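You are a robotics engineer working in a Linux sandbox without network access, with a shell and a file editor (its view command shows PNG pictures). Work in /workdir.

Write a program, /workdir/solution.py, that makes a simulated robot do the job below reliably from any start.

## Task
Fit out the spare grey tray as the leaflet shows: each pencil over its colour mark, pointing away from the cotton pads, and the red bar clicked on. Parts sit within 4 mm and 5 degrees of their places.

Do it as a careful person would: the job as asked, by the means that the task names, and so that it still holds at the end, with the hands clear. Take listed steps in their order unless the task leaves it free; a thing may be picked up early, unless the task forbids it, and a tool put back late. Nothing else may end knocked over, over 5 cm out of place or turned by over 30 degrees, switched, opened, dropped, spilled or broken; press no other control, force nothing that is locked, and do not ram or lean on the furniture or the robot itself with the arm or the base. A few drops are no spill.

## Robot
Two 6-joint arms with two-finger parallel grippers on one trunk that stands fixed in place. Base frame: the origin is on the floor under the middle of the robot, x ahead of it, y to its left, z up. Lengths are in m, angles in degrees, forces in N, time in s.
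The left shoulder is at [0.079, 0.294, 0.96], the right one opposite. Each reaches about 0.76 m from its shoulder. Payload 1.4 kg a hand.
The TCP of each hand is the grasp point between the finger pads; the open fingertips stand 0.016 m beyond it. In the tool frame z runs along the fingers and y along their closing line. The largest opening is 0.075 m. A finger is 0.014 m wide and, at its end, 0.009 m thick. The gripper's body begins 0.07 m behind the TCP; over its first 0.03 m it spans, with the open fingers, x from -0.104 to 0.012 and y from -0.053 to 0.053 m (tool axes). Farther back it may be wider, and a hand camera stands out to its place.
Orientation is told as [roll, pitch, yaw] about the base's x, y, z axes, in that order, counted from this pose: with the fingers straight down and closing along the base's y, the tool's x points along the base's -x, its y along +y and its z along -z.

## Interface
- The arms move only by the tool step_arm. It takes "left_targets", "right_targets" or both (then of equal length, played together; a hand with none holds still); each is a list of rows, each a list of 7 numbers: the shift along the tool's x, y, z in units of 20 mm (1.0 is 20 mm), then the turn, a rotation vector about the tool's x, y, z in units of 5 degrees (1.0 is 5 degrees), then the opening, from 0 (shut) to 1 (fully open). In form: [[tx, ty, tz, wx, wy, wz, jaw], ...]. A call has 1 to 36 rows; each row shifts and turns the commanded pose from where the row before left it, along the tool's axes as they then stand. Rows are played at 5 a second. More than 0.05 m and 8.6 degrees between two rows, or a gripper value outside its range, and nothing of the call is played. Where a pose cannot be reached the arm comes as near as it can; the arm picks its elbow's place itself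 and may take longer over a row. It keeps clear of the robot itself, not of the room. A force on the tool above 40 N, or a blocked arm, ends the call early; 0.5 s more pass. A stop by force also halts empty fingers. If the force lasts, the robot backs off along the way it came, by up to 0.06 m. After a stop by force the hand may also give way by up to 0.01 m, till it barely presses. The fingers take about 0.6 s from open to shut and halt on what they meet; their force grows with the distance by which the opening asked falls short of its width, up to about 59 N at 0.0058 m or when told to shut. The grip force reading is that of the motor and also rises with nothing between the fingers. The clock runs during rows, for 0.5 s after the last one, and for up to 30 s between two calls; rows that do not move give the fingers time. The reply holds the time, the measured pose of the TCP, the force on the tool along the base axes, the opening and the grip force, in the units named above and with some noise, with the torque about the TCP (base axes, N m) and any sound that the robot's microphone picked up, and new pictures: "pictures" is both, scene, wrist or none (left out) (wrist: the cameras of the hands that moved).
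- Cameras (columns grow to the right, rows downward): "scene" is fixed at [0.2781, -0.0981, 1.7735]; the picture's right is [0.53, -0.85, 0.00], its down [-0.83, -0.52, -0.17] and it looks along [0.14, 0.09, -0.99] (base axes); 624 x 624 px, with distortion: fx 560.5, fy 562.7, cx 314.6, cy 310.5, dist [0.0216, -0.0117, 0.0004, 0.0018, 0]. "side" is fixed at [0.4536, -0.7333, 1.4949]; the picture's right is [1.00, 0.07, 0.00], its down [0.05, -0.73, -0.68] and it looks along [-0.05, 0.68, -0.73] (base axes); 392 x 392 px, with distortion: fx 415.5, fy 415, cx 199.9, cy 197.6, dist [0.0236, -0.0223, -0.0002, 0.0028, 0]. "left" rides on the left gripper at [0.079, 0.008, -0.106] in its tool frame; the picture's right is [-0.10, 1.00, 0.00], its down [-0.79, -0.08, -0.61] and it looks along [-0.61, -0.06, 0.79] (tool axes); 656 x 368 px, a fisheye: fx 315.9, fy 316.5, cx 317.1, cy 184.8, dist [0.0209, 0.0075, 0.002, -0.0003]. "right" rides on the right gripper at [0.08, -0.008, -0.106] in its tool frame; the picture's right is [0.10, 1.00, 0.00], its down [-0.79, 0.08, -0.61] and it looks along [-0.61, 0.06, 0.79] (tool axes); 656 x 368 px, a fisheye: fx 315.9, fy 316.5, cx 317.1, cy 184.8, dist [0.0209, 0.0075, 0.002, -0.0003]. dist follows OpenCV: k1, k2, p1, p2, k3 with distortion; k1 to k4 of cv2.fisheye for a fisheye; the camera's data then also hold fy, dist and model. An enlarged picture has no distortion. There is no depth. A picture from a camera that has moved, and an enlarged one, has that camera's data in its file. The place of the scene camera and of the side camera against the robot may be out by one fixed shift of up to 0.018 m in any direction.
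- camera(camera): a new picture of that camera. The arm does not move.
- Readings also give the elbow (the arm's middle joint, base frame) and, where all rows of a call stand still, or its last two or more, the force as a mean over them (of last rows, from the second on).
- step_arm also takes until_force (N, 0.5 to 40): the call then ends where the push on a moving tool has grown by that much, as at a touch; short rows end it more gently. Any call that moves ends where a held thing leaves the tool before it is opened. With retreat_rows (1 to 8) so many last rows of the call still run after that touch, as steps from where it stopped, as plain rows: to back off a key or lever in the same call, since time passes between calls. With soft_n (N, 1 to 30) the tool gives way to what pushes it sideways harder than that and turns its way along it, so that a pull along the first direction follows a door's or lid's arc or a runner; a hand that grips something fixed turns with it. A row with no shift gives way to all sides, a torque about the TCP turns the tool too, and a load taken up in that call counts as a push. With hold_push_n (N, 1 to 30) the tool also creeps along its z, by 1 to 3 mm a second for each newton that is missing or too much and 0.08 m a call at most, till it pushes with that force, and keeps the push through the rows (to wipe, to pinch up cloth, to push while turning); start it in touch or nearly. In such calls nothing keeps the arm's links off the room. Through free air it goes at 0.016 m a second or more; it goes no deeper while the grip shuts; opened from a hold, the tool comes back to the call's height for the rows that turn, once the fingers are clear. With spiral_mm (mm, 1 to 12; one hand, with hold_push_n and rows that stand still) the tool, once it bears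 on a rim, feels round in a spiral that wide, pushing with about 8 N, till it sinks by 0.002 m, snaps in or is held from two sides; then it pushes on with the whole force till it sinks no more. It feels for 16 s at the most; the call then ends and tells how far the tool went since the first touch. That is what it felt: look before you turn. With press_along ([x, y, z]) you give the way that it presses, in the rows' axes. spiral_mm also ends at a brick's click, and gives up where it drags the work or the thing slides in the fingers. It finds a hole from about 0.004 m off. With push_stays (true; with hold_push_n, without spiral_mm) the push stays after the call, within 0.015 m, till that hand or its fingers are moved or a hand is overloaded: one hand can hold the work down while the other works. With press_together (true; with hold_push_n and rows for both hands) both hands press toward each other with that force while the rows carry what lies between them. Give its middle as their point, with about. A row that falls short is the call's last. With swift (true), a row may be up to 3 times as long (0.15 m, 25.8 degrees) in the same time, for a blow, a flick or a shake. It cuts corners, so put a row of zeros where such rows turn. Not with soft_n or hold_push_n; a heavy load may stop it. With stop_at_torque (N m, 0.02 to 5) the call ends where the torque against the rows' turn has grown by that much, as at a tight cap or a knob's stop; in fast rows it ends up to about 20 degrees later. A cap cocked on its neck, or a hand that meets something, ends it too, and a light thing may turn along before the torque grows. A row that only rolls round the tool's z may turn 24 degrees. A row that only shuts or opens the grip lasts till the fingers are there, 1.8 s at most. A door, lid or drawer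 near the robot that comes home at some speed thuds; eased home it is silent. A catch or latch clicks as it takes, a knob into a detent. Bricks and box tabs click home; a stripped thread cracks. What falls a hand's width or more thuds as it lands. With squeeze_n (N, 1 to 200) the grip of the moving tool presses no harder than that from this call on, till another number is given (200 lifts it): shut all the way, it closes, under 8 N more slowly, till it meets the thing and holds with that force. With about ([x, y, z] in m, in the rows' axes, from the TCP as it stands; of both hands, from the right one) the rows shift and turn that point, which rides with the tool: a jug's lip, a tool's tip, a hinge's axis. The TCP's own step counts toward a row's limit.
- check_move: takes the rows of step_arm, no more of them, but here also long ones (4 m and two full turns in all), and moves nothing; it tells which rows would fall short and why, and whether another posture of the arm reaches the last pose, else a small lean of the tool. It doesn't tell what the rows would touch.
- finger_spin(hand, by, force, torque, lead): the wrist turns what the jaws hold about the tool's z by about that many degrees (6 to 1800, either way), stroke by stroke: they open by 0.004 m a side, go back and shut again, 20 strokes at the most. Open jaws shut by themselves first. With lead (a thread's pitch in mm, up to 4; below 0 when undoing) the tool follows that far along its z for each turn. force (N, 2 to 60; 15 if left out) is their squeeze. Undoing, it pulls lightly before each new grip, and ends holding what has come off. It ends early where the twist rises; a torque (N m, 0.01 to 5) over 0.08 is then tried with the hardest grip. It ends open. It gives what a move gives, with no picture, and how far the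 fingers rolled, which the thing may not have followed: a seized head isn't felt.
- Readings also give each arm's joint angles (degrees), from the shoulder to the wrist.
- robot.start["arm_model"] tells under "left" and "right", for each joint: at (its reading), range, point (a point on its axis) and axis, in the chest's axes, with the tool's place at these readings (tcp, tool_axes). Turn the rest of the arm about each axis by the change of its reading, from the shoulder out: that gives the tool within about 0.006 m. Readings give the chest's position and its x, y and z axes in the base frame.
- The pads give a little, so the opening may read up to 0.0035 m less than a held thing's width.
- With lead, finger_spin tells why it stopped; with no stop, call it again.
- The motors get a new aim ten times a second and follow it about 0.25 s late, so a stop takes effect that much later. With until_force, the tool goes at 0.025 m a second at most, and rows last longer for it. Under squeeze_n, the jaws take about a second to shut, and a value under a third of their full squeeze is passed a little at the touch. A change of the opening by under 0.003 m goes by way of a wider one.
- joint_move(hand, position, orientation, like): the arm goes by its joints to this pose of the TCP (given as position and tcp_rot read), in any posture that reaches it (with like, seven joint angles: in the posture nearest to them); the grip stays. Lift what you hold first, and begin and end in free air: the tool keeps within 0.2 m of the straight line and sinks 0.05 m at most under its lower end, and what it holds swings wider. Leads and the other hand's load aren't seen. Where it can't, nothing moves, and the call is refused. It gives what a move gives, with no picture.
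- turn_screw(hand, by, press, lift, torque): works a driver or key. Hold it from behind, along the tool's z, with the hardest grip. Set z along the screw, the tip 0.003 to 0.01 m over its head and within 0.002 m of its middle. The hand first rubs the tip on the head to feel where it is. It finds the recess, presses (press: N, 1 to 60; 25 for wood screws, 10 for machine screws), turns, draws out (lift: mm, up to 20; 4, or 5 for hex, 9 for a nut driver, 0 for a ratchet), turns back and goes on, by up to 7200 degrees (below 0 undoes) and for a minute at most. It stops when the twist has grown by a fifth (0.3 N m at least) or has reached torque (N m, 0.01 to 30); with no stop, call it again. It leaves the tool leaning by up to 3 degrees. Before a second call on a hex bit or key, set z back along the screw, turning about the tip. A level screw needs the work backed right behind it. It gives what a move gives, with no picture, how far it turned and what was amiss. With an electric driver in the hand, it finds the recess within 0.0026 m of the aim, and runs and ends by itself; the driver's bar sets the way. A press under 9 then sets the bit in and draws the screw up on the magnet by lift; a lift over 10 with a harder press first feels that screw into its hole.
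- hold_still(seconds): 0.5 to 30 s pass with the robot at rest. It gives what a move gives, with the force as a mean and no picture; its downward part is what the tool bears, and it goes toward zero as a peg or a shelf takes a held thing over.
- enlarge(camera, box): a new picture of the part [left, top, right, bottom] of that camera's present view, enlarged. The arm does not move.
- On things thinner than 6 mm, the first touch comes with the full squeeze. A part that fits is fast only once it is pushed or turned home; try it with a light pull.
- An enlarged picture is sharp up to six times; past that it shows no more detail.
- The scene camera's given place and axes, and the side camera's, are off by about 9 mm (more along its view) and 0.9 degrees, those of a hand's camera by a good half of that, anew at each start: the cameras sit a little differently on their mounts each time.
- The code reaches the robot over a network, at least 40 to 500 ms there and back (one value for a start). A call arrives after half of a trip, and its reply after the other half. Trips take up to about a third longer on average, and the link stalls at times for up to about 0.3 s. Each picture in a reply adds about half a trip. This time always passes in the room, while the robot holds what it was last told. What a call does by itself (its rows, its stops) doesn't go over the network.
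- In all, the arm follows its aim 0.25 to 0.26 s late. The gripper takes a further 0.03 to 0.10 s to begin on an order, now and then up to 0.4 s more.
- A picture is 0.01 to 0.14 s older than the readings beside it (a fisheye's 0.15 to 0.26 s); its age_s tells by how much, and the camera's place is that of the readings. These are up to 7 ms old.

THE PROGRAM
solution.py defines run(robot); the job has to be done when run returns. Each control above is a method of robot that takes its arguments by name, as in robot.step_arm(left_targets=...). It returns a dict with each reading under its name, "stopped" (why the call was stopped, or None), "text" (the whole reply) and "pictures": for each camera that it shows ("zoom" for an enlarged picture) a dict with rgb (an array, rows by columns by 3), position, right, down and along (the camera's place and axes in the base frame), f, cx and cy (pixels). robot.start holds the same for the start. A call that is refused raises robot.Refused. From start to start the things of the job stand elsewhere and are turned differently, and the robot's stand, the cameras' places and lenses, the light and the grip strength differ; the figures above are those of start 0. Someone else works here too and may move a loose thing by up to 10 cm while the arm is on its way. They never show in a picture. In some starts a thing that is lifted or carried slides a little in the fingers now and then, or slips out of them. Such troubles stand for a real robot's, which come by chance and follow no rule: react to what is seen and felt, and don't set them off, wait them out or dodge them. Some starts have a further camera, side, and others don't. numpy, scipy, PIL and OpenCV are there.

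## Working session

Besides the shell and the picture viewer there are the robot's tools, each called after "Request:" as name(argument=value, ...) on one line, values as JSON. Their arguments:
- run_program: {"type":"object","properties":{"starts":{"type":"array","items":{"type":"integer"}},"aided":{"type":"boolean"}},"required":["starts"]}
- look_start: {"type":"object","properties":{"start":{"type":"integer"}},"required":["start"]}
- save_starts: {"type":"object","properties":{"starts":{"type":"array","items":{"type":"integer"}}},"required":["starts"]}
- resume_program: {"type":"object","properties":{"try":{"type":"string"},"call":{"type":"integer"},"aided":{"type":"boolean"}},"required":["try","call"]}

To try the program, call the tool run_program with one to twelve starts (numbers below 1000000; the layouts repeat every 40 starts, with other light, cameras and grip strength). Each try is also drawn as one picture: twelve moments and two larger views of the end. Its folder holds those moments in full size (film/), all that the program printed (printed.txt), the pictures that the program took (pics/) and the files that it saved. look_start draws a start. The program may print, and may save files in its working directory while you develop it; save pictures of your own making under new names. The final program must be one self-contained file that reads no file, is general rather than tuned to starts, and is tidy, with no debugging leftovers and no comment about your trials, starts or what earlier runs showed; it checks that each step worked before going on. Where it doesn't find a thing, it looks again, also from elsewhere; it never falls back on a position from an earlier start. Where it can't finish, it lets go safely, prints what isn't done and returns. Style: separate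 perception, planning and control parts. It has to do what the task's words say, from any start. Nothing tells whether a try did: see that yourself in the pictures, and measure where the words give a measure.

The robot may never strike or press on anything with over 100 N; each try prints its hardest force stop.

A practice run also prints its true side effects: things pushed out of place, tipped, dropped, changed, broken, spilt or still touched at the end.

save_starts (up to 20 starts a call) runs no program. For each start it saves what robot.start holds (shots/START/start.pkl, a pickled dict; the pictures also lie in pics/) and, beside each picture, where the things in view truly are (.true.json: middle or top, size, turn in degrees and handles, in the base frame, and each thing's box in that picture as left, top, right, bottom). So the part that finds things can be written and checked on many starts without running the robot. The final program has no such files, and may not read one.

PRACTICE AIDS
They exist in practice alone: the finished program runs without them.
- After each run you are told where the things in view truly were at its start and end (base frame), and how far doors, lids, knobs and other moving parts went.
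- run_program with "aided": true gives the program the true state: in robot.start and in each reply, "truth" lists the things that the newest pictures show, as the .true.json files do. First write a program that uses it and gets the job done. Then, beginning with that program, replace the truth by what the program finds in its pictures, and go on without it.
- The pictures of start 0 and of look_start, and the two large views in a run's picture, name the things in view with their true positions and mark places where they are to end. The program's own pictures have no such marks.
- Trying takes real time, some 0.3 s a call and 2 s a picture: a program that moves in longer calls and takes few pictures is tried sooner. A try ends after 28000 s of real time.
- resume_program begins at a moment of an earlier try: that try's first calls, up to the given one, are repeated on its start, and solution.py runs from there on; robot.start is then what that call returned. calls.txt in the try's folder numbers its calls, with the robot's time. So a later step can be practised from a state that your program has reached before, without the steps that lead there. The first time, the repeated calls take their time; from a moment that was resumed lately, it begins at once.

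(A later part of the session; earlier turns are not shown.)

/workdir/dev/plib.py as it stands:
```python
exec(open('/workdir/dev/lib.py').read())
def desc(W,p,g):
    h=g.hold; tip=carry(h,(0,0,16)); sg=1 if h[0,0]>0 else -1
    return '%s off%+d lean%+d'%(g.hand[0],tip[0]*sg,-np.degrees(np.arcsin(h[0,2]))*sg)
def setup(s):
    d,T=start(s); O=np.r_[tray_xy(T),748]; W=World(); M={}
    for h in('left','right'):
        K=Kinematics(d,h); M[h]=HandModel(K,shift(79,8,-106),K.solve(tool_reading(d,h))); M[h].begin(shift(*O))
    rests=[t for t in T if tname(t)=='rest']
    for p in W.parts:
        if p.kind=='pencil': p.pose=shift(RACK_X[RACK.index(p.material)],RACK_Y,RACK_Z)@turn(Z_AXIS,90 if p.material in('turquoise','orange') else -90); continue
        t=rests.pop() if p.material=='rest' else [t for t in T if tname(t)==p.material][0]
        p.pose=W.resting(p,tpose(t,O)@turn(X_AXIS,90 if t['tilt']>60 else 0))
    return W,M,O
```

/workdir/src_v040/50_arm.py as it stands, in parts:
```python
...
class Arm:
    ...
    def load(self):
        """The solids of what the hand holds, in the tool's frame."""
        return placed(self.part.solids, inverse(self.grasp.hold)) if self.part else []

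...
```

```bash
cd /workdir && sed -n '/===== red bar/,$p' runs/040_start90/out.txt | cut -c1-170 | head -120
```

```text
[381 989] ===== red bar r1677 (403.2 -45.4 741.9) (396.5 -43.0 747.6)
[381 989]   plan 10.1 r tip(15.5 0.0 4.4) z(0.0 0.0 -10.0) w8.0 open 29 swing (-38.0 0.0 0.0)
[383 1007]  look r 0.80 246  (-0.8 -1.1 -1.0) open 75.0
[383 1007]   track red bar sh 0.97 n 75 g 0.76 d (-0.3 -1.5 -0.2 -0.1 0.2 -0.1)   
[383 1007]   plan 10.3 r tip(15.5 0.0 4.4) z(0.0 0.0 -10.0) w8.0 open 29 swing (-38.0 -0.0 0.0)
[384 1021]    jaw 28.9 -> 31.1 0.0 (-0.3 -0.2 -0.7)
[386 1025]    creep (-0.3 0.5 -1.7 -0.0 0.0 0.1) F (-6.2 -2.4 1.3)
[387 1026]    creep (0.2 0.9 2.0 -0.0 0.0 0.0) F (2.5 -0.1 -0.5)
[388 1027]    creep (1.5 1.1 2.5 0.1 -0.3 -0.0) F (4.0 1.3 -1.4)
[389 1028]    creep (0.6 0.7 1.1 0.2 -0.2 0.1) F (5.9 2.2 -1.0)
[390 1031]    jaw 0.0 -> 0.2 46.4 (3.1 1.8 4.3)
[390 1031] PRINT red bar: the fingers have not shut on it
[390 1031]   free_hands
[391 1032]    jaw 5.2 -> 6.0 0.1 (0.4 0.3 0.2)
[392 1034]    creep (1.0 -0.8 1.6 0.1 -0.1 -0.1) F (5.8 1.0 -1.2)
[394 1038]   SEARCH red bar
[403 1047] survey scene (428.4 -29.5 732.8 0.6 -0.3 -0.2)
[403 1047]   located red bar (300.0 10.7 3.4 -0.7 -0.9 100.7) False
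[406 1066]  look r 0.92 155  (1.1 -0.3 1.5) open 74.6
[408 1070]  look r 0.93 268  (0.8 -0.9 1.0) open 74.6
[408 1070]   track red bar sh 0.74 n 52 g 0.78 d (-0.4 -0.7 -0.1 -0.2 0.0 0.3)   
[408 1070]   STUDY red bar True (302.2 11.0 3.9 6.3 7.3 100.7) 
[408 1070] ===== review
[410 1078]  look r 0.91 1080  (0.4 -0.1 -0.0) open 74.6
[410 1078]   in_place pink pencil sh 1.00 n 59 g 0.79 d (0.8 0.6 0.0 0.1 0.1 -0.1)   
[410 1078]   in_place purple pencil sh 0.93 n 53 g 0.55 d (-1.7 0.1 0.0 0.0 0.0 0.0)   
[410 1078]   in_place blue pencil sh 1.00 n 67 g 0.65 d (-0.1 0.2 0.0 -0.0 -0.0 -0.1)   
[410 1078]   in_place turquoise pencil sh 1.00 n 68 g 0.63 d (0.4 0.3 0.0 -0.0 0.1 -0.1)   
[410 1078]   in_place green pencil sh 1.00 n 69 g 0.53 d (-0.7 0.1 0.0 -0.0 0.1 -0.1)   
[410 1078]   in_place yellow pencil sh 1.00 n 68 g 0.78 d (-1.2 0.1 0.0 0.1 0.0 -0.1)   
[410 1078]   in_place orange pencil sh 1.00 n 56 g 0.67 d (-0.9 0.1 0.0 0.1 -0.0 -0.1)   
[410 1078]   in_place red pencil sh 1.00 n 46 g 0.59 d (0.9 -0.1 0.0 0.0 -0.0 -0.1)   
[412 1087]  look r 0.82 592  (1.4 -0.1 0.1) open 74.6
[412 1087]   in_place cotton pads sh 0.97 n 66 g 0.77 d (-2.2 0.5 0.0 0.8 1.7 -0.3)   
[412 1087]   in_place green eraser sh 0.97 n 37 g 0.71 d (1.6 -0.3 0.8 -1.8 0.6 -0.1)   
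[412 1087]   in_place pink eraser sh 0.97 n 33 g 0.78 d (-0.1 0.1 0.0 -0.5 -0.1 -0.3)   
[412 1087] ===== red bar r1843 (403.2 -45.4 741.9) (396.7 -43.1 747.7)
[412 1087]   plan None
[412 1087] PRINT red bar: no hand can take it where it lies
[412 1087]   free_hands
[412 1087]   SEARCH red bar
[421 1110] survey scene (428.4 -29.5 732.8 0.6 -0.3 -0.2)
[421 1110]   located red bar (300.1 10.8 3.4 -0.7 -0.9 100.7) False
[424 1130]  look r 0.94 188  (1.5 0.3 -0.2) open 74.6
[426 1134]  look r 0.94 296  (-0.5 -1.3 0.4) open 74.6
[426 1134]   track red bar sh 0.79 n 53 g 0.78 d (-0.5 -1.2 -0.1 0.1 0.0 0.4)   
[426 1134]   STUDY red bar True (301.9 10.4 4.1 5.4 6.9 100.4) 
[426 1134] ===== review
[428 1140]  look r 0.91 1083  (-0.7 0.7 0.3) open 74.6
[428 1140]   in_place pink pencil sh 1.00 n 58 g 0.79 d (1.0 0.5 0.0 0.1 0.1 -0.1)   
[428 1140]   in_place purple pencil sh 0.95 n 62 g 0.57 d (-1.7 0.0 0.0 0.0 0.0 0.1)   
[428 1140]   in_place blue pencil sh 0.98 n 63 g 0.66 d (-0.1 0.2 0.0 -0.0 -0.0 -0.2)   
[428 1140]   in_place turquoise pencil sh 1.00 n 64 g 0.65 d (0.4 0.3 0.0 -0.1 0.0 -0.1)   
[428 1140]   in_place green pencil sh 1.00 n 68 g 0.54 d (-0.7 0.1 0.0 0.0 0.0 -0.1)   
[428 1140]   in_place yellow pencil sh 1.00 n 72 g 0.77 d (-1.2 0.1 0.0 0.0 0.0 -0.1)   
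[428 1140]   in_place orange pencil sh 1.00 n 60 g 0.68 d (-0.7 0.1 0.0 0.1 0.0 -0.2)   
[428 1140]   in_place red pencil sh 1.00 n 49 g 0.60 d (0.9 -0.0 0.0 -0.0 -0.0 -0.1)   
[430 1149]  look r 0.86 624  (1.4 -1.0 0.4) open 74.6
[430 1149]   in_place cotton pads sh 0.97 n 65 g 0.77 d (-2.3 0.4 0.0 0.7 1.8 -0.4)   
[430 1149]   in_place green eraser sh 0.97 n 38 g 0.74 d (1.8 -0.5 0.8 -2.4 0.4 -0.2)   
[430 1149]   in_place pink eraser sh 0.94 n 32 g 0.77 d (0.2 -0.0 0.0 -0.8 0.0 -0.3)   
[430 1149] ===== red bar r1957 (403.2 -45.4 741.9) (397.1 -43.8 747.9)
[430 1149]   plan None
[430 1149] PRINT red bar: no hand can take it where it lies
[430 1149]   free_hands
[430 1149]   SEARCH red bar
[439 1167] survey scene (428.4 -29.5 732.8 0.6 -0.3 -0.2)
[439 1167]   located red bar (300.0 10.7 3.4 -0.7 -0.9 100.7) False
[442 1187]  look r 0.90 169  (0.6 0.5 1.4) open 74.6
[444 1191]  look r 0.93 283  (0.2 -1.3 -0.6) open 74.6
[444 1191]   track red bar sh 0.74 n 50 g 0.77 d (-0.5 -1.1 -0.1 -0.0 0.0 0.2)   
[444 1191]   STUDY red bar True (302.3 10.7 3.8 5.3 6.7 100.3) 
[444 1191] ===== review
[446 1199]  look r 0.92 1091  (-0.6 0.4 0.1) open 74.6
[446 1199]   in_place pink pencil sh 1.00 n 59 g 0.79 d (0.9 0.5 0.0 0.1 0.1 -0.1)   
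[446 1199]   in_place purple pencil sh 0.94 n 61 g 0.58 d (-1.7 0.0 0.0 0.0 0.0 0.0)   
[446 1199]   in_place blue pencil sh 1.00 n 66 g 0.67 d (0.0 0.2 0.0 -0.0 -0.0 -0.1)   
[446 1199]   in_place turquoise pencil sh 1.00 n 65 g 0.64 d (0.4 0.2 0.0 -0.1 0.1 -0.1)   
[446 1199]   in_place green pencil sh 1.00 n 68 g 0.53 d (-0.8 0.1 0.0 -0.0 0.0 -0.0)   
[446 1199]   in_place yellow pencil sh 1.00 n 69 g 0.78 d (-1.2 0.1 0.0 0.0 0.0 -0.1)   
[446 1199]   in_place orange pencil sh 1.00 n 58 g 0.69 d (-0.9 0.1 0.0 0.1 0.0 -0.1)   
[446 1199]   in_place red pencil sh 1.00 n 47 g 0.59 d (1.0 -0.0 0.0 -0.0 -0.0 -0.1)   
[448 1209]  look r 0.86 609  (1.5 0.7 1.3) open 74.6
[448 1209]   in_place cotton pads sh 0.97 n 68 g 0.77 d (-2.4 0.4 0.0 0.8 1.7 -0.5)   
[448 1209]   in_place green eraser sh 0.97 n 36 g 0.73 d (1.8 -0.6 0.7 -2.6 0.6 -0.2)   
[448 1209]   in_place pink eraser sh 0.94 n 32 g 0.78 d (0.1 -0.1 0.0 -0.5 -0.1 -0.3)   
[448 1209] ===== red bar r2070 (403.2 -45.4 741.9) (397.4 -44.2 748.1)
[448 1209]   plan None
[448 1209] PRINT red bar: no hand can take it where it lies
[448 1209]   free_hands
[448 1209]   SEARCH red bar
[457 1229] survey scene (428.4 -29.5 732.8 0.6 -0.3 -0.2)
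[457 1229]   located red bar (300.0 10.7 3.4 -0.7 -0.9 100.7) False
[460 1250]  look r 0.92 156  (1.9 0.4 5.1) open 74.6
[462 1254]  look r 0.92 269  (1.8 -0.3 4.5) open 74.6
[462 1254]   track red bar sh 0.86 n 59 g 0.77 d (-0.2 -1.4 -0.1 0.1 -0.0 0.2)   
[462 1254]   STUDY red bar True (301.8 10.4 4.3 6.0 7.8 100.1) 
[462 1254] ===== review
[464 1263]  look r 0.91 1080  (0.1 0.2 -0.4) open 74.6
[464 1263]   in_place pink pencil sh 1.00 n 59 g 0.78 d (0.8 0.6 0.0 0.1 0.1 -0.1)   
[464 1263]   in_place purple pencil sh 0.96 n 64 g 0.56 d (-1.6 0.0 0.0 0.0 0.0 0.0)   
[464 1263]   in_place blue pencil sh 1.00 n 67 g 0.66 d (-0.0 0.2 0.0 -0.0 0.0 -0.1)   
[464 1263]   in_place turquoise pencil sh 1.00 n 67 g 0.64 d (0.4 0.2 0.0 -0.1 0.0 -0.1)   
[464 1263]   in_place green pencil sh 1.00 n 68 g 0.54 d (-0.7 0.1 0.0 -0.0 0.0 -0.1)   
[464 1263]   in_place yellow pencil sh 1.00 n 69 g 0.78 d (-1.2 0.1 0.0 0.0 0.0 -0.1)   
[464 1263]   in_place orange pencil sh 1.00 n 57 g 0.68 d (-1.0 0.1 0.0 0.1 -0.0 -0.1)   
[464 1263]   in_place red pencil sh 1.00 n 47 g 0.61 d (1.0 -0.1 0.0 0.0 -0.0 -0.1)   
[466 1273]  look r 0.86 603  (0.2 0.1 0.8) open 74.6
[466 1273]   in_place cotton pads sh 0.97 n 68 g 0.76 d (-2.4 0.6 0.0 1.0 1.8 -0.4)   
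[466 1273]   in_place green eraser sh 0.97 n 35 g 0.74 d (1.7 -0.5 0.6 -2.4 0.5 -0.2)   
[466 1273]   in_place pink eraser sh 0.94 n 32 g 0.78 d (0.3 -0.1 0.0 -0.7 -0.2 -0.3)   
[466 1273] ===== red bar r2203 (403.2 -45.4 741.9) (397.8 -44.7 748.2)
[466 1273]   plan None
[466 1273] PRINT red bar: no hand can take it where it lies
[466 1273]   free_hands
[466 1273]   SEARCH red bar
[475 1297] survey scene (428.4 -29.5 732.8 0.6 -0.3 -0.2)
[475 1297]   located red bar (300.0 10.7 3.4 -0.7 -0.9 100.7) False
[478 1318]  look r 0.94 177  (0.2 -0.5 0.2) open 74.6
[480 1322]  look r 0.94 282  (-0.2 -0.2 -0.1) open 74.6
```

```bash
cd /workdir && cut -c1-170 runs/040_start93/out.txt | head -75
```

```text
[11 13] survey scene (291.2 -105.0 738.0 -0.6 -0.1 0.1)
[11 13]   located first pencil rest (-116.7 36.5 -5.0 -67.7 -71.8 71.7) False
[11 13]   located second pencil rest (292.6 79.6 0.9 0.1 0.1 83.9) False
[11 13]   located cotton pads (154.7 -244.0 12.4 -0.1 0.1 153.2) False
[11 13]   located green eraser (217.5 -73.9 7.3 -0.6 -0.6 130.0) False
[11 13]   located pink eraser (119.7 -142.0 7.3 -0.4 -0.2 146.8) False
[11 13]   located red bar (260.7 -134.7 8.8 -0.5 4.2 8.5) False
[14 47]  look l 0.87 797  (-15.3 -11.6 -13.3) open 75.0
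[16 53]  look l 0.86 250  (-2.3 -0.1 -0.5) open 75.0
[18 57]  look l 0.87 439  (-0.0 -0.7 0.5) open 75.0
[20 61]  look l 0.90 780  (-2.0 -1.0 -0.2) open 75.0
[22 65]  look l 0.89 410  (1.3 0.1 0.6) open 75.0
[22 65] mount (-2.0 -0.7 1.2 -0.4 -0.1 -0.3) off (0.5 -0.2 -0.1 -1.1 0.8 -0.9)
[27 83]  look r 0.81 427  (-13.2 -17.4 -9.2) open 75.0
[29 89]  look r 0.90 619  (4.7 1.4 -1.0) open 75.0
[31 93]  look r 0.83 415  (1.0 -2.4 -1.2) open 75.0
[33 97]  look r 0.78 358  (0.4 0.2 -1.5) open 75.0
[35 102]  look r 0.88 326  (0.4 0.8 -0.7) open 75.0
[35 102] mount (0.3 -0.7 -1.6 -0.6 0.5 0.2) off (0.7 0.1 -0.0 1.8 1.6 0.8)
[35 102] ===== divider r179 (305.6 -98.4 746.6) (294.8 -92.2 745.5)
[35 102]   plan 2.3 l tip(2.0 0.0 0.7) z(1.7 0.0 -9.8) w3.0 open 19 swing (0.0 -0.0 -0.0)
[40 121]  look l 0.84 508  (-2.0 0.7 0.1) open 75.0
[40 121]   track divider sh 0.86 n 49 g 0.56 d (-0.0 0.2 -0.0 -0.1 0.0 -0.0)   
[40 121]   plan 2.2 l tip(2.0 0.0 0.7) z(1.7 0.0 -9.8) w3.0 open 19 swing (0.0 -0.0 -0.0)
[41 125]    jaw 19.0 -> 18.9 0.2 (-0.3 0.2 0.3)
[43 128]    creep (-0.7 0.1 0.2 0.2 0.3 0.0) F (-0.5 -0.1 1.0)
[44 130]    jaw 0.0 -> 1.8 51.5 (-0.0 0.1 -0.1)
[45 131]    creep (-0.7 0.4 -2.8 0.2 0.3 0.0) F (-0.3 -0.4 -1.1)
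[48 137]  look l 0.86 774  (-0.1 0.5 -1.2) open 2.1
[48 137]   in_hand divider sh 0.80 n 43 g 0.66 d (0.6 -0.0 0.1 -0.0 -0.0 -0.0)   
[50 140]  look l 0.90 792  (1.9 -0.4 2.2) open 2.1
[50 140]   in_hand divider sh 0.77 n 43 g 0.66 d (0.2 -0.0 -0.1 -0.1 -0.1 -0.0)   
[51 142]    creep (0.1 -0.7 -0.2 -0.0 -0.3 0.0) F (0.4 -0.7 0.9)
[52 143]    creep (-0.3 0.4 1.9 0.2 0.1 0.1) F (0.0 0.3 0.5)
[53 146]    creep (-1.4 0.5 -0.5 0.2 0.2 0.2) F (0.9 0.4 0.6)
[54 148]    creep (-0.7 0.7 1.2 0.0 0.0 0.0) F (-0.5 0.9 2.9)
[55 149]    jaw 10.0 -> 10.0 0.1 (-0.0 0.1 -0.0)
[56 150]    creep (-0.1 0.0 1.0 -0.3 -0.2 -0.1) F (0.3 0.7 -1.1)
[60 158]  look l 0.91 349  (-0.8 -0.2 0.8) open 75.1
[60 158]   in_place divider sh 1.00 n 61 g -0.07 d (0.1 1.3 0.0 -0.1 -0.1 0.1)   
[60 158]   SEEN divider True (0.1 1.3 0.0 -0.1 -0.1 0.1) 
[60 158] ===== first pencil rest r263 (305.1 -94.6 745.9) (294.8 -92.2 745.5)
[60 158]   plan None
[60 158] PRINT first pencil rest: no hand can take it where it lies
[60 158]   free_hands
[60 158] ===== first pencil rest r349 (305.1 -94.6 745.9) (294.8 -92.2 745.5)
[60 158]   SEARCH first pencil rest
[69 197] survey scene (291.2 -105.0 738.0 -0.6 -0.1 0.1)
[69 197]   located first pencil rest (-117.5 36.1 -5.0 -67.7 -71.8 71.7) False
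[72 218]  look r 0.91 497  (3.9 1.5 -0.8) open 75.0
[74 226]  look r 0.84 298  (0.2 -0.0 -1.3) open 75.0
[74 226]   track first pencil rest sh 0.00 n 0 g -0.02 d (0.0 0.0 0.0 0.0 0.0 0.0) FAILED WIDE 
[74 226]   track first pencil rest sh 1.00 n 8 g 0.21 d (31.0 0.0 0.1 -0.0 -0.1 0.0) UNSURE WIDE 
[74 226]   STUDY first pencil rest True (-116.8 33.0 -5.0 -67.9 -71.5 71.5) 
[74 226]   plan None
[74 226] PRINT first pencil rest: no hand can take it where it lies
[74 226]   free_hands
[74 226] ===== first pencil rest r635 (305.1 -94.6 745.9) (292.5 -95.8 745.5)
[74 226]   SEARCH first pencil rest
[83 265] survey scene (291.2 -105.0 738.0 -0.6 -0.1 0.1)
[83 265]   located first pencil rest (-117.3 36.1 -5.0 -67.8 -71.6 71.6) False
[86 284]  look r 0.95 502  (0.4 -0.1 -0.1) open 75.0
[88 291]  look r 0.85 304  (-0.7 -0.5 -1.3) open 75.0
[88 291]   track first pencil rest sh 0.00 n 0 g 0.00 d (0.0 0.0 0.0 0.0 0.0 0.0) FAILED WIDE 
[88 291]   track first pencil rest sh 1.00 n 13 g 0.18 d (2.1 0.0 -0.1 0.0 -0.3 -0.1)   
[88 291]   STUDY first pencil rest True (-117.3 38.2 -5.0 -67.6 -71.8 71.7) 
[88 291]   plan None
[88 291] PRINT first pencil rest: no hand can take it where it lies
[88 291]   free_hands
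[88 291] ===== first pencil rest r816 (305.1 -94.6 745.9) (292.2 -95.5 745.8)
[88 291]   SEARCH first pencil rest
[97 330] survey scene (291.2 -105.0 738.0 -0.6 -0.1 0.1)
[97 330]   located first pencil rest (-117.3 36.2 -5.0 -67.8 -71.6 71.6) False
[100 348]  look r 0.94 501  (0.4 -0.8 -0.4) open 75.0
[102 355]  look r 0.85 309  (-0.1 0.1 -0.0) open 75.0
```

```bash
cd /workdir && cut -c1-170 runs/040_start106/out.txt | sed -n '1,175p'
```

```text
[11 8] survey scene (424.6 -90.9 723.7 0.2 -0.3 1.1)
[11 8]   located first pencil rest (263.4 139.0 0.8 -0.1 -0.0 87.7) False
[11 8]   located second pencil rest (291.0 10.2 0.9 -0.2 0.0 90.4) False
[11 8]   located cotton pads (-50.2 -294.4 12.1 1.2 -1.2 67.1) False
[11 8]   located green eraser (182.0 -244.8 7.2 0.1 0.0 10.3) False
[11 8]   located pink eraser (156.8 -171.8 7.2 0.1 -0.0 20.3) False
[11 8]   located red bar (173.1 -89.9 11.5 -0.4 -0.2 0.1) False
[14 34]  look l 0.87 808  (20.6 16.5 -28.4) open 75.3
[16 39]  look l 0.87 328  (5.6 -1.5 -2.0) open 75.3
[18 42]  look l 0.86 485  (-0.9 -0.9 -6.4) open 75.3
[20 47]  look l 0.85 758  (1.2 0.3 2.7) open 75.3
[22 51]  look l 0.89 375  (1.5 0.9 -0.3) open 75.3
[22 51] mount (1.7 -1.0 1.4 -0.0 0.3 0.2) off (-0.6 0.6 -0.4 2.7 -0.2 -1.1)
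[27 69]  look r 0.79 410  (14.2 8.1 -31.7) open 75.2
[29 75]  look r 0.85 527  (7.6 -1.6 -1.8) open 75.2
[31 79]  look r 0.81 592  (1.3 -2.6 -0.9) open 75.2
[33 84]  look r 0.84 440  (-0.7 0.1 -0.5) open 75.2
[35 88]  look r 0.83 506  (0.5 0.5 0.2) open 75.2
[35 88] mount (0.6 -5.3 7.7 -0.2 -0.1 0.1) off (0.5 0.4 -0.6 -1.1 0.1 1.1)
[35 88] ===== divider r146 (396.4 -96.8 746.5) (414.0 -87.8 753.9)
[35 88]   plan 2.0 l tip(-27.0 0.0 1.4) z(3.4 0.0 -9.4) w3.0 open 20 swing (-7.0 0.0 -0.0)
[40 107]  look l 0.89 559  (-0.9 -1.1 0.8) open 75.3
[40 107]   track divider sh 0.82 n 55 g 0.16 d (-0.4 0.2 -0.0 0.0 0.0 0.0)   
[40 107]   plan 2.0 l tip(-27.0 0.0 1.4) z(3.4 0.0 -9.4) w3.0 open 20 swing (-7.0 -0.0 -0.0)
[41 111]    jaw 20.0 -> 20.2 0.0 (-0.1 0.1 -0.4)
[43 114]    creep (-1.1 1.1 -0.2 0.2 0.3 0.0) F (2.6 -0.2 0.0)
[44 120]    jaw 0.0 -> 5.3 27.4 (-1.9 1.0 -4.0)
[45 122]    creep (-0.6 -0.5 -0.6 -0.2 0.1 -0.1) F (0.9 -0.4 -1.8)
[48 127]  look l 0.81 856  (-1.5 0.4 -0.6) open 1.8
[48 127]   in_hand divider sh 1.00 n 24 g 0.46 d (0.5 0.0 0.3 0.1 -0.0 0.1)   
[50 130]  look l 0.82 789  (-1.2 1.3 -1.3) open 1.8
[50 130]   in_hand divider sh 1.00 n 24 g 0.38 d (0.1 0.0 0.1 0.0 -0.1 0.0)   
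[51 132]    creep (-0.3 -1.0 1.4 -0.1 -0.1 -0.2) F (-1.6 1.9 -0.2)
[52 133]    creep (0.2 -1.6 1.8 -0.3 -0.1 -0.1) F (-1.0 0.0 0.2)
[53 134]    creep (-0.1 0.9 -0.5 0.1 0.1 0.1) F (-0.5 -0.7 0.5)
[54 136]    creep (0.2 1.0 -0.3 -0.0 -0.0 0.1) F (-0.9 0.5 0.8)
[55 138]    creep (0.5 0.7 -0.0 0.1 0.0 -0.2) F (-0.6 1.7 0.2)
[56 140]    creep (-0.7 1.1 0.6 -0.0 0.0 0.0) F (0.1 -0.2 1.9)
[57 141]    jaw 12.3 -> 12.0 0.1 (0.3 -0.3 0.1)
[58 142]    creep (0.5 -0.7 -0.2 -0.1 -0.1 0.0) F (-1.1 -0.4 -1.3)
[62 150]  look l 0.90 315  (1.1 -1.8 1.6) open 74.3
[62 150]   in_place divider sh 0.68 n 63 g -0.12 d (0.2 1.1 0.0 -0.1 -0.0 -0.0)   
[62 150]   SEEN divider True (0.2 1.1 0.0 -0.1 -0.0 -0.0) 
[62 150] ===== first pencil rest r258 (394.6 -95.2 747.7) (414.0 -87.8 753.9)
[62 150]   plan 21.3 l tip(42.2 0.0 8.6) z(-5.9 0.0 -8.1) w6.0 open 19 swing (-21.0 0.0 0.0)
[64 181]  look l 0.88 413  (-2.0 -1.3 -2.0) open 74.3
[64 181]   track first pencil rest sh 0.66 n 21 g 0.42 d (-0.2 -0.1 -0.0 -0.1 -0.1 0.3)   
[64 181]   plan 22.8 l tip(42.2 0.0 8.6) z(-5.9 0.0 -8.1) w6.0 open 19 swing (-21.0 -0.0 -0.0)
[65 208]    jaw 18.9 -> 18.7 0.1 (-0.8 0.2 -4.2)
[67 211]    creep (1.8 -1.4 1.9 -0.0 -0.3 -0.2) F (1.3 -1.7 0.0)
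[68 212]    creep (1.0 -1.1 2.2 -0.2 -0.6 -0.0) F (5.7 -1.9 -1.4)
[69 213]    creep (0.2 -0.9 1.6 -0.1 -0.3 -0.0) F (-2.9 -0.2 0.6)
[70 214]    creep (0.1 -0.9 1.9 -0.1 -0.2 -0.0) F (-3.2 -0.5 0.1)
[71 215]    creep (1.5 -1.3 4.5 -0.2 -0.5 -0.1) F (-1.8 1.4 3.7)
[72 216]    jaw 0.0 -> 0.0 13.6 (4.3 -1.2 6.3)
[72 216] PRINT first pencil rest: the fingers have not shut on it
[72 216]   free_hands
[73 217]    jaw 5.0 -> 5.9 0.1 (0.4 -0.2 -0.4)
[74 219]    creep (0.0 1.4 -1.1 0.1 0.4 0.1) F (6.1 -1.6 -0.5)
[76 222] ===== first pencil rest r466 (393.5 -93.3 746.0) (414.0 -87.8 753.9)
[76 222]   SEARCH first pencil rest
[85 231] survey scene (424.6 -90.9 723.7 0.2 -0.3 1.1)
[85 231]   located first pencil rest (270.3 138.7 -4.9 70.5 67.5 67.8) False
[88 248]  look l 0.88 271  (0.3 -0.8 1.1) open 74.9
[90 252]  look l 0.87 372  (-0.4 -0.3 0.5) open 74.9
[90 252]   track first pencil rest sh 1.00 n 29 g 0.60 d (0.2 -0.1 -0.6 -0.1 0.1 -0.1)   
[90 252]   STUDY first pencil rest True (269.7 138.9 -5.0 70.8 68.0 67.5) 
[90 252]   plan 4.8 l tip(0.0 4.9 2.3) z(-0.0 -7.7 6.4) w0.0 DRAG (-150.0 320.0 0.0)49 swing (0.0 0.0 0.0)
[92 286]  look l 0.74 125  (1.2 0.6 -0.1) open 74.9
[92 286]   track first pencil rest sh 0.98 n 45 g 0.58 d (-0.3 -0.1 1.2 0.2 -0.5 -0.3)   
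[92 286]   plan 4.9 l tip(0.0 4.9 2.3) z(-0.0 -7.7 6.4) w0.0 DRAG (-150.0 320.0 0.0)49 swing (-0.0 0.0 0.0)
[93 297]    jaw 0.0 -> 0.0 0.0 (0.1 0.1 -0.3)
[95 300]    creep (1.5 -0.5 3.6 -0.2 -0.3 0.3) F (-2.3 0.9 1.9)
[96 303]     push (677.9 32.7 776.1) (-44.7 2.7 88.6) (-2.5 1.3 2.7)
[97 304]     push (686.8 43.5 775.8) (-45.1 3.6 87.7) (-2.4 0.2 2.5)
[98 305]     push (692.9 54.4 776.1) (-45.9 3.6 87.7) (0.6 -2.7 1.7)
[99 306]     push (700.6 71.7 775.7) (-46.8 4.2 87.2) (0.9 -0.5 3.5)
[100 308]     push (703.9 90.1 775.9) (-49.1 5.4 86.3) (4.0 -2.4 2.7)
[101 310]     push (704.8 117.2 775.0) (-50.5 4.9 86.8) (4.4 -3.9 2.8)
[102 311]     push (701.0 135.9 774.7) (-51.3 5.2 86.7) (4.3 -3.2 3.2)
[103 312]     push (697.5 149.0 774.4) (-51.6 5.6 86.1) (4.7 -5.6 4.3)
[104 313]     push (696.5 150.9 773.9) (-51.4 6.0 85.3) (1.3 -7.0 4.1)
[105 315]     push (696.6 174.4 773.1) (-51.1 5.9 84.6) (1.1 -7.0 5.7)
[106 317]     push (698.6 206.5 772.1) (-50.8 5.6 84.9) (0.9 -6.2 6.5)
[107 318]     push (699.1 221.7 771.7) (-50.8 5.2 85.0) (4.1 -5.1 4.4)
[108 319]     push (699.4 242.2 770.5) (-50.7 4.5 85.4) (2.2 -6.6 7.0)
[109 320]     push (698.3 262.2 770.2) (-50.6 4.3 85.5) (1.4 -5.5 5.4)
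[110 322]     push (696.7 281.0 769.6) (-50.4 4.1 85.5) (0.5 -6.4 6.4)
[111 323]     push (693.3 305.1 767.0) (-48.8 3.4 85.7) (-1.2 -5.1 6.6)
[112 324]     push (693.7 307.8 765.4) (-47.5 4.5 83.8) (-4.8 -6.9 7.1)
[113 326]     push (696.4 319.7 765.6) (-47.2 4.8 83.1) (-4.6 -7.1 5.9)
[114 327]     push (699.3 348.5 765.4) (-47.7 4.6 83.1) (-4.2 -4.2 5.8)
[115 328]     push (700.0 375.4 767.0) (-49.5 2.5 84.8) (6.9 -3.2 4.7)
[116 332]     push (602.1 387.5 771.0) (-52.9 -0.5 87.5) (4.9 -1.6 9.6)
[117 336]     push (532.4 371.0 773.5) (-54.2 -1.6 88.0) (4.7 0.9 8.4)
[118 337]    press 4 (-134.3 323.2 -0.4 0.1 -12.5 -0.9) None ''
[119 338]    creep (0.3 0.2 -1.7 -0.0 -0.1 0.1) F (1.0 0.3 -1.9)
[121 341]   plan 15.8 l tip(0.0 -2.6 0.0) z(0.0 -10.0 0.0) w17.6 open 34 swing (0.0 -0.0 -0.0)
[123 377]  look l 0.05 2 UNFIXED (0.3 -0.0 -0.5) open 74.7
[123 377]   track first pencil rest sh 0.04 n 3 g -0.66 d (-29.9 4.1 -4.0 0.1 -2.0 -3.5) FAILED  
[125 385]  look l 0.15 79 UNFIXED MULTI (0.1 0.0 -0.0) open 74.7
[127 394]  look l 0.11 56 UNFIXED MULTI (0.1 -0.4 0.9) open 74.7
[129 402]  look l 0.90 268  MULTI (40.4 -136.7 1.0) open 74.7
[129 402] PRINT first pencil rest: the board does not show where it should
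[129 402]   free_hands
[129 402] ===== first pencil rest r942 (338.6 13.6 747.0) (414.0 -87.8 753.9)
[129 402]   plan 15.7 l tip(0.0 -2.6 0.0) z(0.0 -10.0 0.0) w17.6 open 34 swing (0.0 -0.0 -0.0)
[131 434]  look l 0.78 35  (2.1 -3.2 2.5) open 74.7
[131 434]   track first pencil rest sh 0.04 n 3 g -0.53 d (6.0 0.0 -3.7 0.0 1.6 0.0) FAILED WIDE 
[133 446]  look l 0.81 417  (0.4 0.9 1.6) open 74.7
[135 451]  look l 0.64 96  (0.5 0.1 0.1) open 74.7
[135 451]   track first pencil rest sh 0.02 n 1 g -0.93 d (31.0 -0.0 -0.1 -0.0 -0.0 0.0) FAILED WIDE 
[135 451]   track first pencil rest sh 0.04 n 3 g -0.56 d (29.4 0.0 1.7 -0.0 -1.4 0.1) FAILED WIDE 
[135 451]   STUDY first pencil rest False (126.7 465.6 -5.0 70.6 67.3 67.3) 
[135 451] PRINT first pencil rest: it is not where it was
[135 451]   free_hands
[135 451] ===== first pencil rest r1110 (335.6 13.4 746.1) (414.0 -87.8 753.9)
[135 451]   SEARCH first pencil rest
[138 474] survey scene False
[139 474] survey side False
[142 484]  look r 0.09 23 UNFIXED MULTI (0.0 -0.0 -0.2) open 75.2
[144 490]  look r 0.81 463  MULTI (1.4 -126.0 0.1) open 75.2
[144 490] PRINT first pencil rest: the board does not show where it should
[144 490]   free_hands
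[144 490] ===== first pencil rest r1171 (335.6 13.4 746.1) (356.5 15.9 752.2)
[144 490]   SEARCH first pencil rest
[147 502] survey scene False
[148 502] survey side False
[151 513]  look r 0.97 234  (-0.3 -1.1 0.6) open 75.2
[151 513]   track first pencil rest sh 0.78 n 29 g 0.64 d (31.0 -0.1 -0.0 -0.1 -0.1 -0.2)  WIDE 
[153 521]  look r 1.00 90  (0.9 -0.7 0.2) open 75.2
[155 525]  look r 0.93 128  (0.9 -1.3 1.6) open 75.2
[155 525]   track first pencil rest sh 1.00 n 52 g 0.76 d (-1.2 -0.1 0.2 -0.2 -0.4 0.6)   
[155 525]   STUDY first pencil rest True (299.4 -219.4 0.6 -2.3 -2.9 71.4) 
[155 525]   plan 17.3 r tip(15.5 0.0 2.5) z(0.0 0.0 -10.0) w6.0 open 17 swing (-38.0 -0.0 0.0)
[157 545]  look r 0.67 33 UNFIXED MULTI (0.0 0.2 0.1) open 75.2
[157 545]   track first pencil rest sh 0.99 n 69 g 0.79 d (1.4 1.2 0.7 -0.0 1.2 -1.7)   
[157 545]   plan 15.9 r tip(15.5 0.0 1.3) z(0.0 0.0 -10.0) w6.0 open 17 swing (-38.0 0.0 0.0)
[158 557]    jaw 16.9 -> 17.0 0.2 (-0.2 0.1 -0.8)
[160 560]    creep (2.0 1.3 3.6 0.0 -0.4 0.1) F (-7.5 -1.8 2.6)
[161 561]    creep (1.7 0.4 2.5 0.2 -0.4 0.1) F (-1.0 -0.2 2.1)
[162 562]    creep (2.1 0.3 3.3 0.1 -0.5 0.1) F (0.5 -0.7 1.6)
[163 563]    creep (1.8 -0.1 2.8 0.0 -0.4 -0.0) F (-0.2 0.4 1.2)
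[164 564]    creep (1.9 -0.1 6.0 0.0 -0.3 -0.0) F (-5.7 -2.3 4.8)
[165 566]    jaw 0.0 -> 5.0 25.3 (2.5 -0.1 3.1)
[166 568]    creep (-1.2 0.1 -5.9 0.0 0.4 -0.0) F (0.3 1.2 -0.7)
[169 575]  look r 0.81 900  (0.1 -1.1 -3.3) open 5.0
[169 575]   in_hand first pencil rest sh 0.98 n 52 g 0.50 d (0.4 -0.1 -0.3 -0.9 0.2 0.1)   
[171 578]  look r 0.81 925  (-0.4 -0.3 0.1) open 5.0
[171 578]   in_hand first pencil rest sh 1.00 n 73 g 0.40 d (1.5 0.1 -0.6 -0.3 0.1 -0.1)   
[172 580]    creep (-1.1 -1.5 -0.7 -0.3 0.2 0.1) F (-0.5 0.5 0.1)
[173 583]    creep (-0.5 -0.1 0.4 -0.1 0.2 -0.0) F (-1.7 -1.8 0.8)
[174 585]    creep (-0.5 -0.1 4.0 -0.0 0.1 -0.0) F (-1.1 -0.3 5.0)
[175 586]    jaw 13.0 -> 13.0 0.1 (-0.3 -0.1 0.2)
[176 587]    creep (0.7 0.0 1.2 0.1 -0.3 0.0) F (1.0 0.1 -0.1)
[180 595]  look r 0.76 353  (-0.7 -1.0 0.2) open 74.6
[180 595]   in_place first pencil rest sh 1.00 n 62 g 0.23 d (0.4 0.1 0.0 0.5 -0.0 -0.0)   
[180 595]   SEEN first pencil rest True (0.4 0.1 0.0 0.5 -0.0 -0.0) 
[180 595] ===== second pencil rest r1371 (335.6 13.4 746.1) (351.8 16.3 750.2)
[180 595]   plan 2.7 l tip(11.5 0.0 -4.3) z(-3.4 0.0 -9.4) w6.0 open 23 swing (-7.0 -0.0 0.0)
[185 616]  look l 0.72 228  MULTI (-1.2 0.4 -1.9) open 74.7
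[185 616]   track second pencil rest sh 1.00 n 2 g 0.34 d (-16.4 -1.3 1.8 0.0 -0.9 -0.4) UNSURE WIDE 
[185 616]   plan 16.6 r tip(-42.2 4.5 -0.0) z(4.7 8.8 -0.0) w17.6 open 34 swing (-0.0 -0.0 0.0)
[190 663]  look r 0.79 237  (0.5 0.3 0.1) open 74.6
[190 663]   track second pencil rest sh 0.21 n 3 g -0.51 d (15.5 -0.9 -0.5 0.0 -0.4 11.7) FAILED WIDE 
[192 675]  look r 0.82 694  (0.2 -0.7 -0.3) open 74.6
[194 680]  look r 0.85 512  (-0.1 0.1 0.3) open 74.6
[194 680]   track second pencil rest sh 0.11 n 3 g -0.51 d (33.5 -3.0 -0.6 -0.1 0.7 15.1) FAILED WIDE 
[194 680]   track second pencil rest sh 0.08 n 3 g -0.64 d (-28.7 0.7 -2.4 -0.2 1.3 3.3) FAILED WIDE 
[194 680]   STUDY second pencil rest False (-78.5 -85.2 8.3 -79.9 -44.4 29.8) 
[194 680] PRINT second pencil rest: it is not where it was
[194 680]   free_hands
[194 680] ===== second pencil rest r1536 (338.0 13.8 746.5) (352.0 15.5 748.7)
[194 680]   SEARCH second pencil rest
[197 706] survey scene False
```

View /workdir/runs/040_start106/film.png

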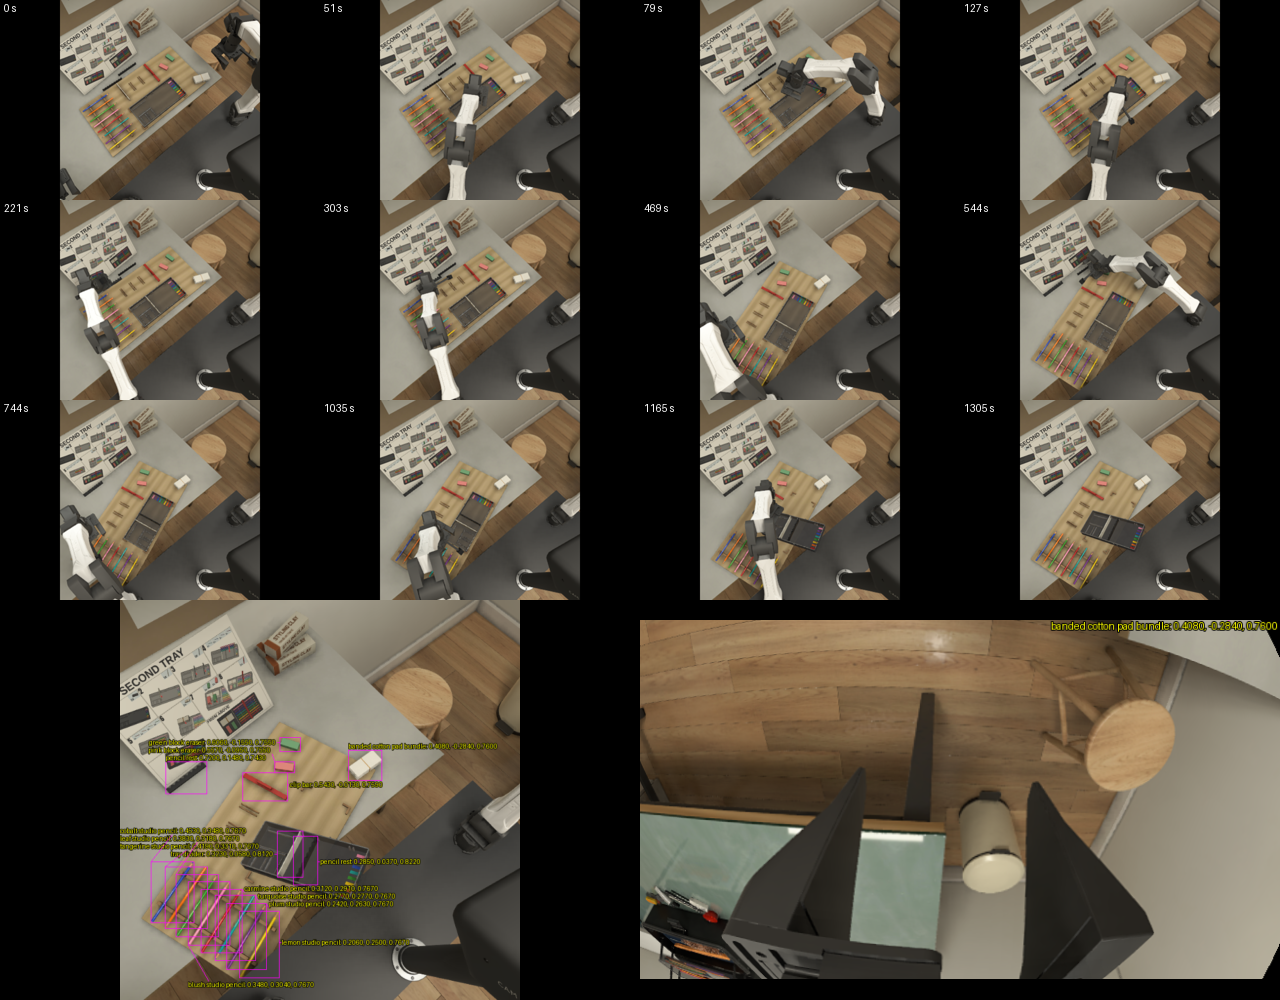

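```bash
cd /workdir && cat dev/t25.py; cat dev/rlib.py; ls dev; ls shots | head -50; ls runs/040_start106/ | head -20; ls runs/040_start106/film
```

```text
exec(open('/workdir/dev/plib.py').read())
def gd(g): return g.hand[0]+'%d'%np.degrees(np.arccos(-g.hold[:3,2]@g.face[:3,2]))+':'
for s in map(int,sys.argv[1:]):
    W,M,O=setup(s); out=[]; T0=time.time()
    for p in W.parts:
        txt=''
        if p.kind=='pencil' and os.environ.get('NOP'): p.pose=p.goal; continue
        for leg in range(3):
            P=Planner(W,M,p); k=P.plan()
            if k is None: txt+='NOPLAN'; break
            if isinstance(k,Drag):
                txt+='D%.0f(%d,%d)'%(k.cost,*k.shifts[-1,:2])+gd(k.grasp); p.pose=W.resting(p,shift(*k.shifts[-1])@levelled(p.pose)); continue
            o=P.onward(k.grasp); sw=step_of(inverse(k.grasp.face)@inverse(p.pose)@k.tool@inverse(k.grasp.hold)@k.grasp.face)
            txt+="%.0f"%k.cost+"r%.0f"%sw[3]*bool(abs(sw[3])>15 and p.kind!="pencil")+"k%.0f"%sw[5]*bool(abs(sw[5])>5)
            if isinstance(o,Handover): txt+='H'; o=P.onward(o.grasp)
            if o.final:
                d=step_of(inverse(p.goal)@o.place); lift=(o.place-p.goal)[2,3]
                lift=carry(o.place,p.points)[:,2].min()-carry(p.goal,p.points)[:,2].min(); pit=np.degrees(np.arcsin(o.place[2,0])); txt+='^%.0f'%lift*bool(lift>.3 and p.kind!='pencil')+'p%.0f'%pit*bool(abs(pit)>1)
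                break
            txt+='S'; p.pose=o.place
        p.pose=p.goal; out.append(p.name[:2]+txt)
    print(s,O[:2].round(),' '.join(out),'%.0fs'%(time.time()-T0),flush=True)
exec(open('/workdir/dev/lib.py').read())
def load(run):
    """recorded calls with their pictures"""
    d=f'/workdir/runs/{run}'; R=pickle.load(open(d+'/rec.pkl','rb'))
    files={}
    for f in sorted(glob.glob(d+'/pics/*.png')): files.setdefault(f.split('_')[-1][:-4],[]).append(f)
    for n,k,x in R:
        for c,p in x['pictures'].items():
            p['file']=files[c].pop(0) if files.get(c) else None
    return R
def pic(p): return dict(p,rgb=np.array(Image.open(p['file']).convert('RGB')))
def lags(R):
    st=R[0][2]; K={h:Kinematics(st,h) for h in('left','right')}; cmd={h:tool_reading(st,h) for h in K}; last=dict(cmd); out=[]
    for i,(n,k,x) in enumerate(R[1:],1):
        if n=='joint_move': h=k['hand']; cmd[h]=last[h]; out.append((i,h,None,None,None))
        if n=='step_arm':
            for h in K:
                if h+'_targets' in k:
                    P=[K[h].solve(cmd[h])]
                    for r in k[h+'_targets']:
                        cmd[h]=cmd[h]@nudge(np.r_[np.array(r[:3])*20,np.array(r[3:6])*5]); P.append(K[h].solve(cmd[h]))
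                    out.append((i,h,np.array(P),K[h].solve(last[h]),K[h].solve(tool_reading(x,h))))
        if 'left_position' in x: last={h:tool_reading(x,h) for h in K}
    return K,out
b1.py
ba.py
base0.py
build.py
c1.py
dbg.py
ed.py
err.py
err2.py
err3.py
h1.py
j1.py
j2.py
lib.py
m1.py
m2.py
model0.py
n1.py
ov.py
p1.py
p2.py
p3.py
plib.py
q1.py
q2.py
q3.py
q4.py
q5.py
q6.py
q7.py
q8.py
q9.py
r1.py
r10.py
r11.py
r12.py
r13.py
r14.py
r17.sh
r2.py
r20.py
r21.py
r22.py
r23.py
r24.py
r25.py
r26.py
r3.py
r4.py
r5.py
r6.py
r7.py
r8.py
r9.py
replay.py
rlib.py
s1.py
s2.py
s3.py
sum.sh
svlib.py
t1.py
t10.py
t11.py
t12.py
t13.py
t14.py
t15.py
t16.py
t17.py
t18.py
t19.py
t2.py
t20.py
t21.py
t22.py
t23.py
t24.py
t25.py
t26.py
t27.py
t28.py
t29.py
t3.py
t30.py
t31.py
t32.py
t33.py
t34.py
t35.py
t36.py
t37.py
t4.py
t40.py
t41.py
t42.py
t43.py
t44.py
t5.py
t50.py
t51.py
t52.py
t53.py
t54.py
t55.py
t6.py
t7.py
t8.py
t9.py
tl.py
tray.py
unused.py
x1.py
x2.py
x3.py
x4.py
x5.py
x6.py
x7.py
x8.py
x9.py
xb.py
xc.py
xp.py
xs.py
xs2.py
0
1
10
11
12
13
14
15
16
17
18
19
2
20
21
22
23
24
25
26
27
28
29
3
4
40
41
42
43
44
45
46
47
48
49
5
50
51
52
53
54
55
56
57
58
59
6
7
8
9
calls.txt
film
film.png
o014.jpg
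o016.jpg
o018.jpg
o020.jpg
o022.jpg
o027.jpg
o029.jpg
o031.jpg
o033.jpg
o035.jpg
o040.jpg
o048.jpg
o050.jpg
o062.jpg
o064.jpg
o088.jpg
o090.jpg
00_0s.png
01_51s.png
02_79s.png
03_127s.png
04_221s.png
05_303s.png
06_469s.png
07_544s.png
08_744s.png
09_1035s.png
10_1165s.png
11_1305s.png
```

```bash
cd /workdir && cat dev/plib.py; ls shots/13 shots/13/pics; python - <<'EOF'
import json,glob
for s in (13,53,10,50,26,8,48):
    T={}
    for f in glob.glob(f'shots/{s}/**/*.true.json',recursive=True):
        d=json.load(open(f)); d=d if isinstance(d,list) else d.get('things',d)
        for t in d:
            if any(k in t['name'] for k in ('rest','bar','eraser','cotton','spare grey')): T[(t['name'],tuple(t['centre']))]=t
    print(s,[(k[0][:12],[round(x*1000) for x in k[1]],t.get('turn') or t.get('yaw')) for k,t in sorted(T.items())])
print(t)
EOF
```

```text
exec(open('/workdir/dev/lib.py').read())
def desc(W,p,g):
    h=g.hold; tip=carry(h,(0,0,16)); sg=1 if h[0,0]>0 else -1
    return '%s off%+d lean%+d'%(g.hand[0],tip[0]*sg,-np.degrees(np.arcsin(h[0,2]))*sg)
def setup(s):
    d,T=start(s); O=np.r_[tray_xy(T),748]; W=World(); M={}
    for h in('left','right'):
        K=Kinematics(d,h); M[h]=HandModel(K,shift(79,8,-106),K.solve(tool_reading(d,h))); M[h].begin(shift(*O))
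    rests=[t for t in T if tname(t)=='rest']
    for p in W.parts:
        if p.kind=='pencil': p.pose=shift(RACK_X[RACK.index(p.material)],RACK_Y,RACK_Z)@turn(Z_AXIS,90 if p.material in('turquoise','orange') else -90); continue
        t=rests.pop() if p.material=='rest' else [t for t in T if tname(t)==p.material][0]
        p.pose=W.resting(p,tpose(t,O)@turn(X_AXIS,90 if t['tilt']>60 else 0))
    return W,M,O
shots/13:
pics
start.pkl

shots/13/pics:
000_left.json
000_left.png
000_left.true.json
000_right.json
000_right.png
000_right.true.json
000_scene.json
000_scene.png
000_scene.true.json
000_side.json
000_side.png
000_side.true.json
13 [('banded cotto', [461, -339, 760], 153.0), ('clip bar', [567, -230, 756], 98.0), ('green block ', [524, -169, 755], -140.0), ('pencil rest', [194, -58, 749], -177.0), ('pencil rest', [599, -16, 749], -6.0), ('pink block e', [426, -237, 755], 57.0), ('spare grey t', [306, -95, 763], -90.0)]
53 [('banded cotto', [461, -339, 760], 153.0), ('clip bar', [567, -230, 756], 98.0), ('green block ', [524, -169, 755], -140.0), ('pencil rest', [194, -58, 749], -177.0), ('pencil rest', [599, -16, 749], -6.0), ('pink block e', [426, -237, 755], 57.0), ('spare grey t', [306, -95, 763], -90.0)]
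10 [('banded cotto', [346, -288, 760], -145.0), ('clip bar', [694, -38, 751], -169.0), ('green block ', [417, -416, 747], 84.0), ('pencil rest', [574, -168, 757], 75.0), ('pencil rest', [587, -263, 757], -31.0), ('pink block e', [501, -389, 747], 110.0), ('spare grey t', [406, -45, 763], -90.0)]
50 [('banded cotto', [346, -288, 760], -145.0), ('clip bar', [694, -38, 751], -169.0), ('green block ', [417, -416, 747], 84.0), ('pencil rest', [574, -168, 757], 75.0), ('pencil rest', [587, -263, 757], -32.0), ('pink block e', [500, -389, 747], 110.0)]
26 [('banded cotto', [356, -390, 760], 67.0), ('clip bar', [579, -185, 759], -90.0), ('green block ', [588, -340, 755], 100.0), ('pencil rest', [669, 44, 749], 178.0), ('pencil rest', [696, -85, 749], 0.0), ('pink block e', [563, -267, 755], -70.0), ('spare grey t', [406, -95, 763], -90.0)]
8 [('banded cotto', [195, -308, 759], -91.0), ('clip bar', [416, -280, 757], -21.0), ('green block ', [446, -115, 755], -22.0), ('pencil rest', [492, -168, 757], 8.0), ('pencil rest', [546, 46, 749], -161.0), ('pink block e', [268, -347, 747], -74.0)]
48 [('banded cotto', [195, -308, 759], -91.0), ('clip bar', [416, -280, 757], -21.0), ('green block ', [446, -115, 755], -22.0), ('pencil rest', [492, -168, 757], 8.0), ('pencil rest', [546, 46, 749], -161.0), ('pink block e', [268, -347, 747], -74.0)]
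{'name': 'pencil project board', 'centre': [0.341, 0.04, 0.754], 'size': [0.68, 0.34, 0.029], 'yaw': -90.0, 'tilt': 0, 'foot_top_z': [0.74, 0.769], 'box': [-56, -92, 473, 213]}
```

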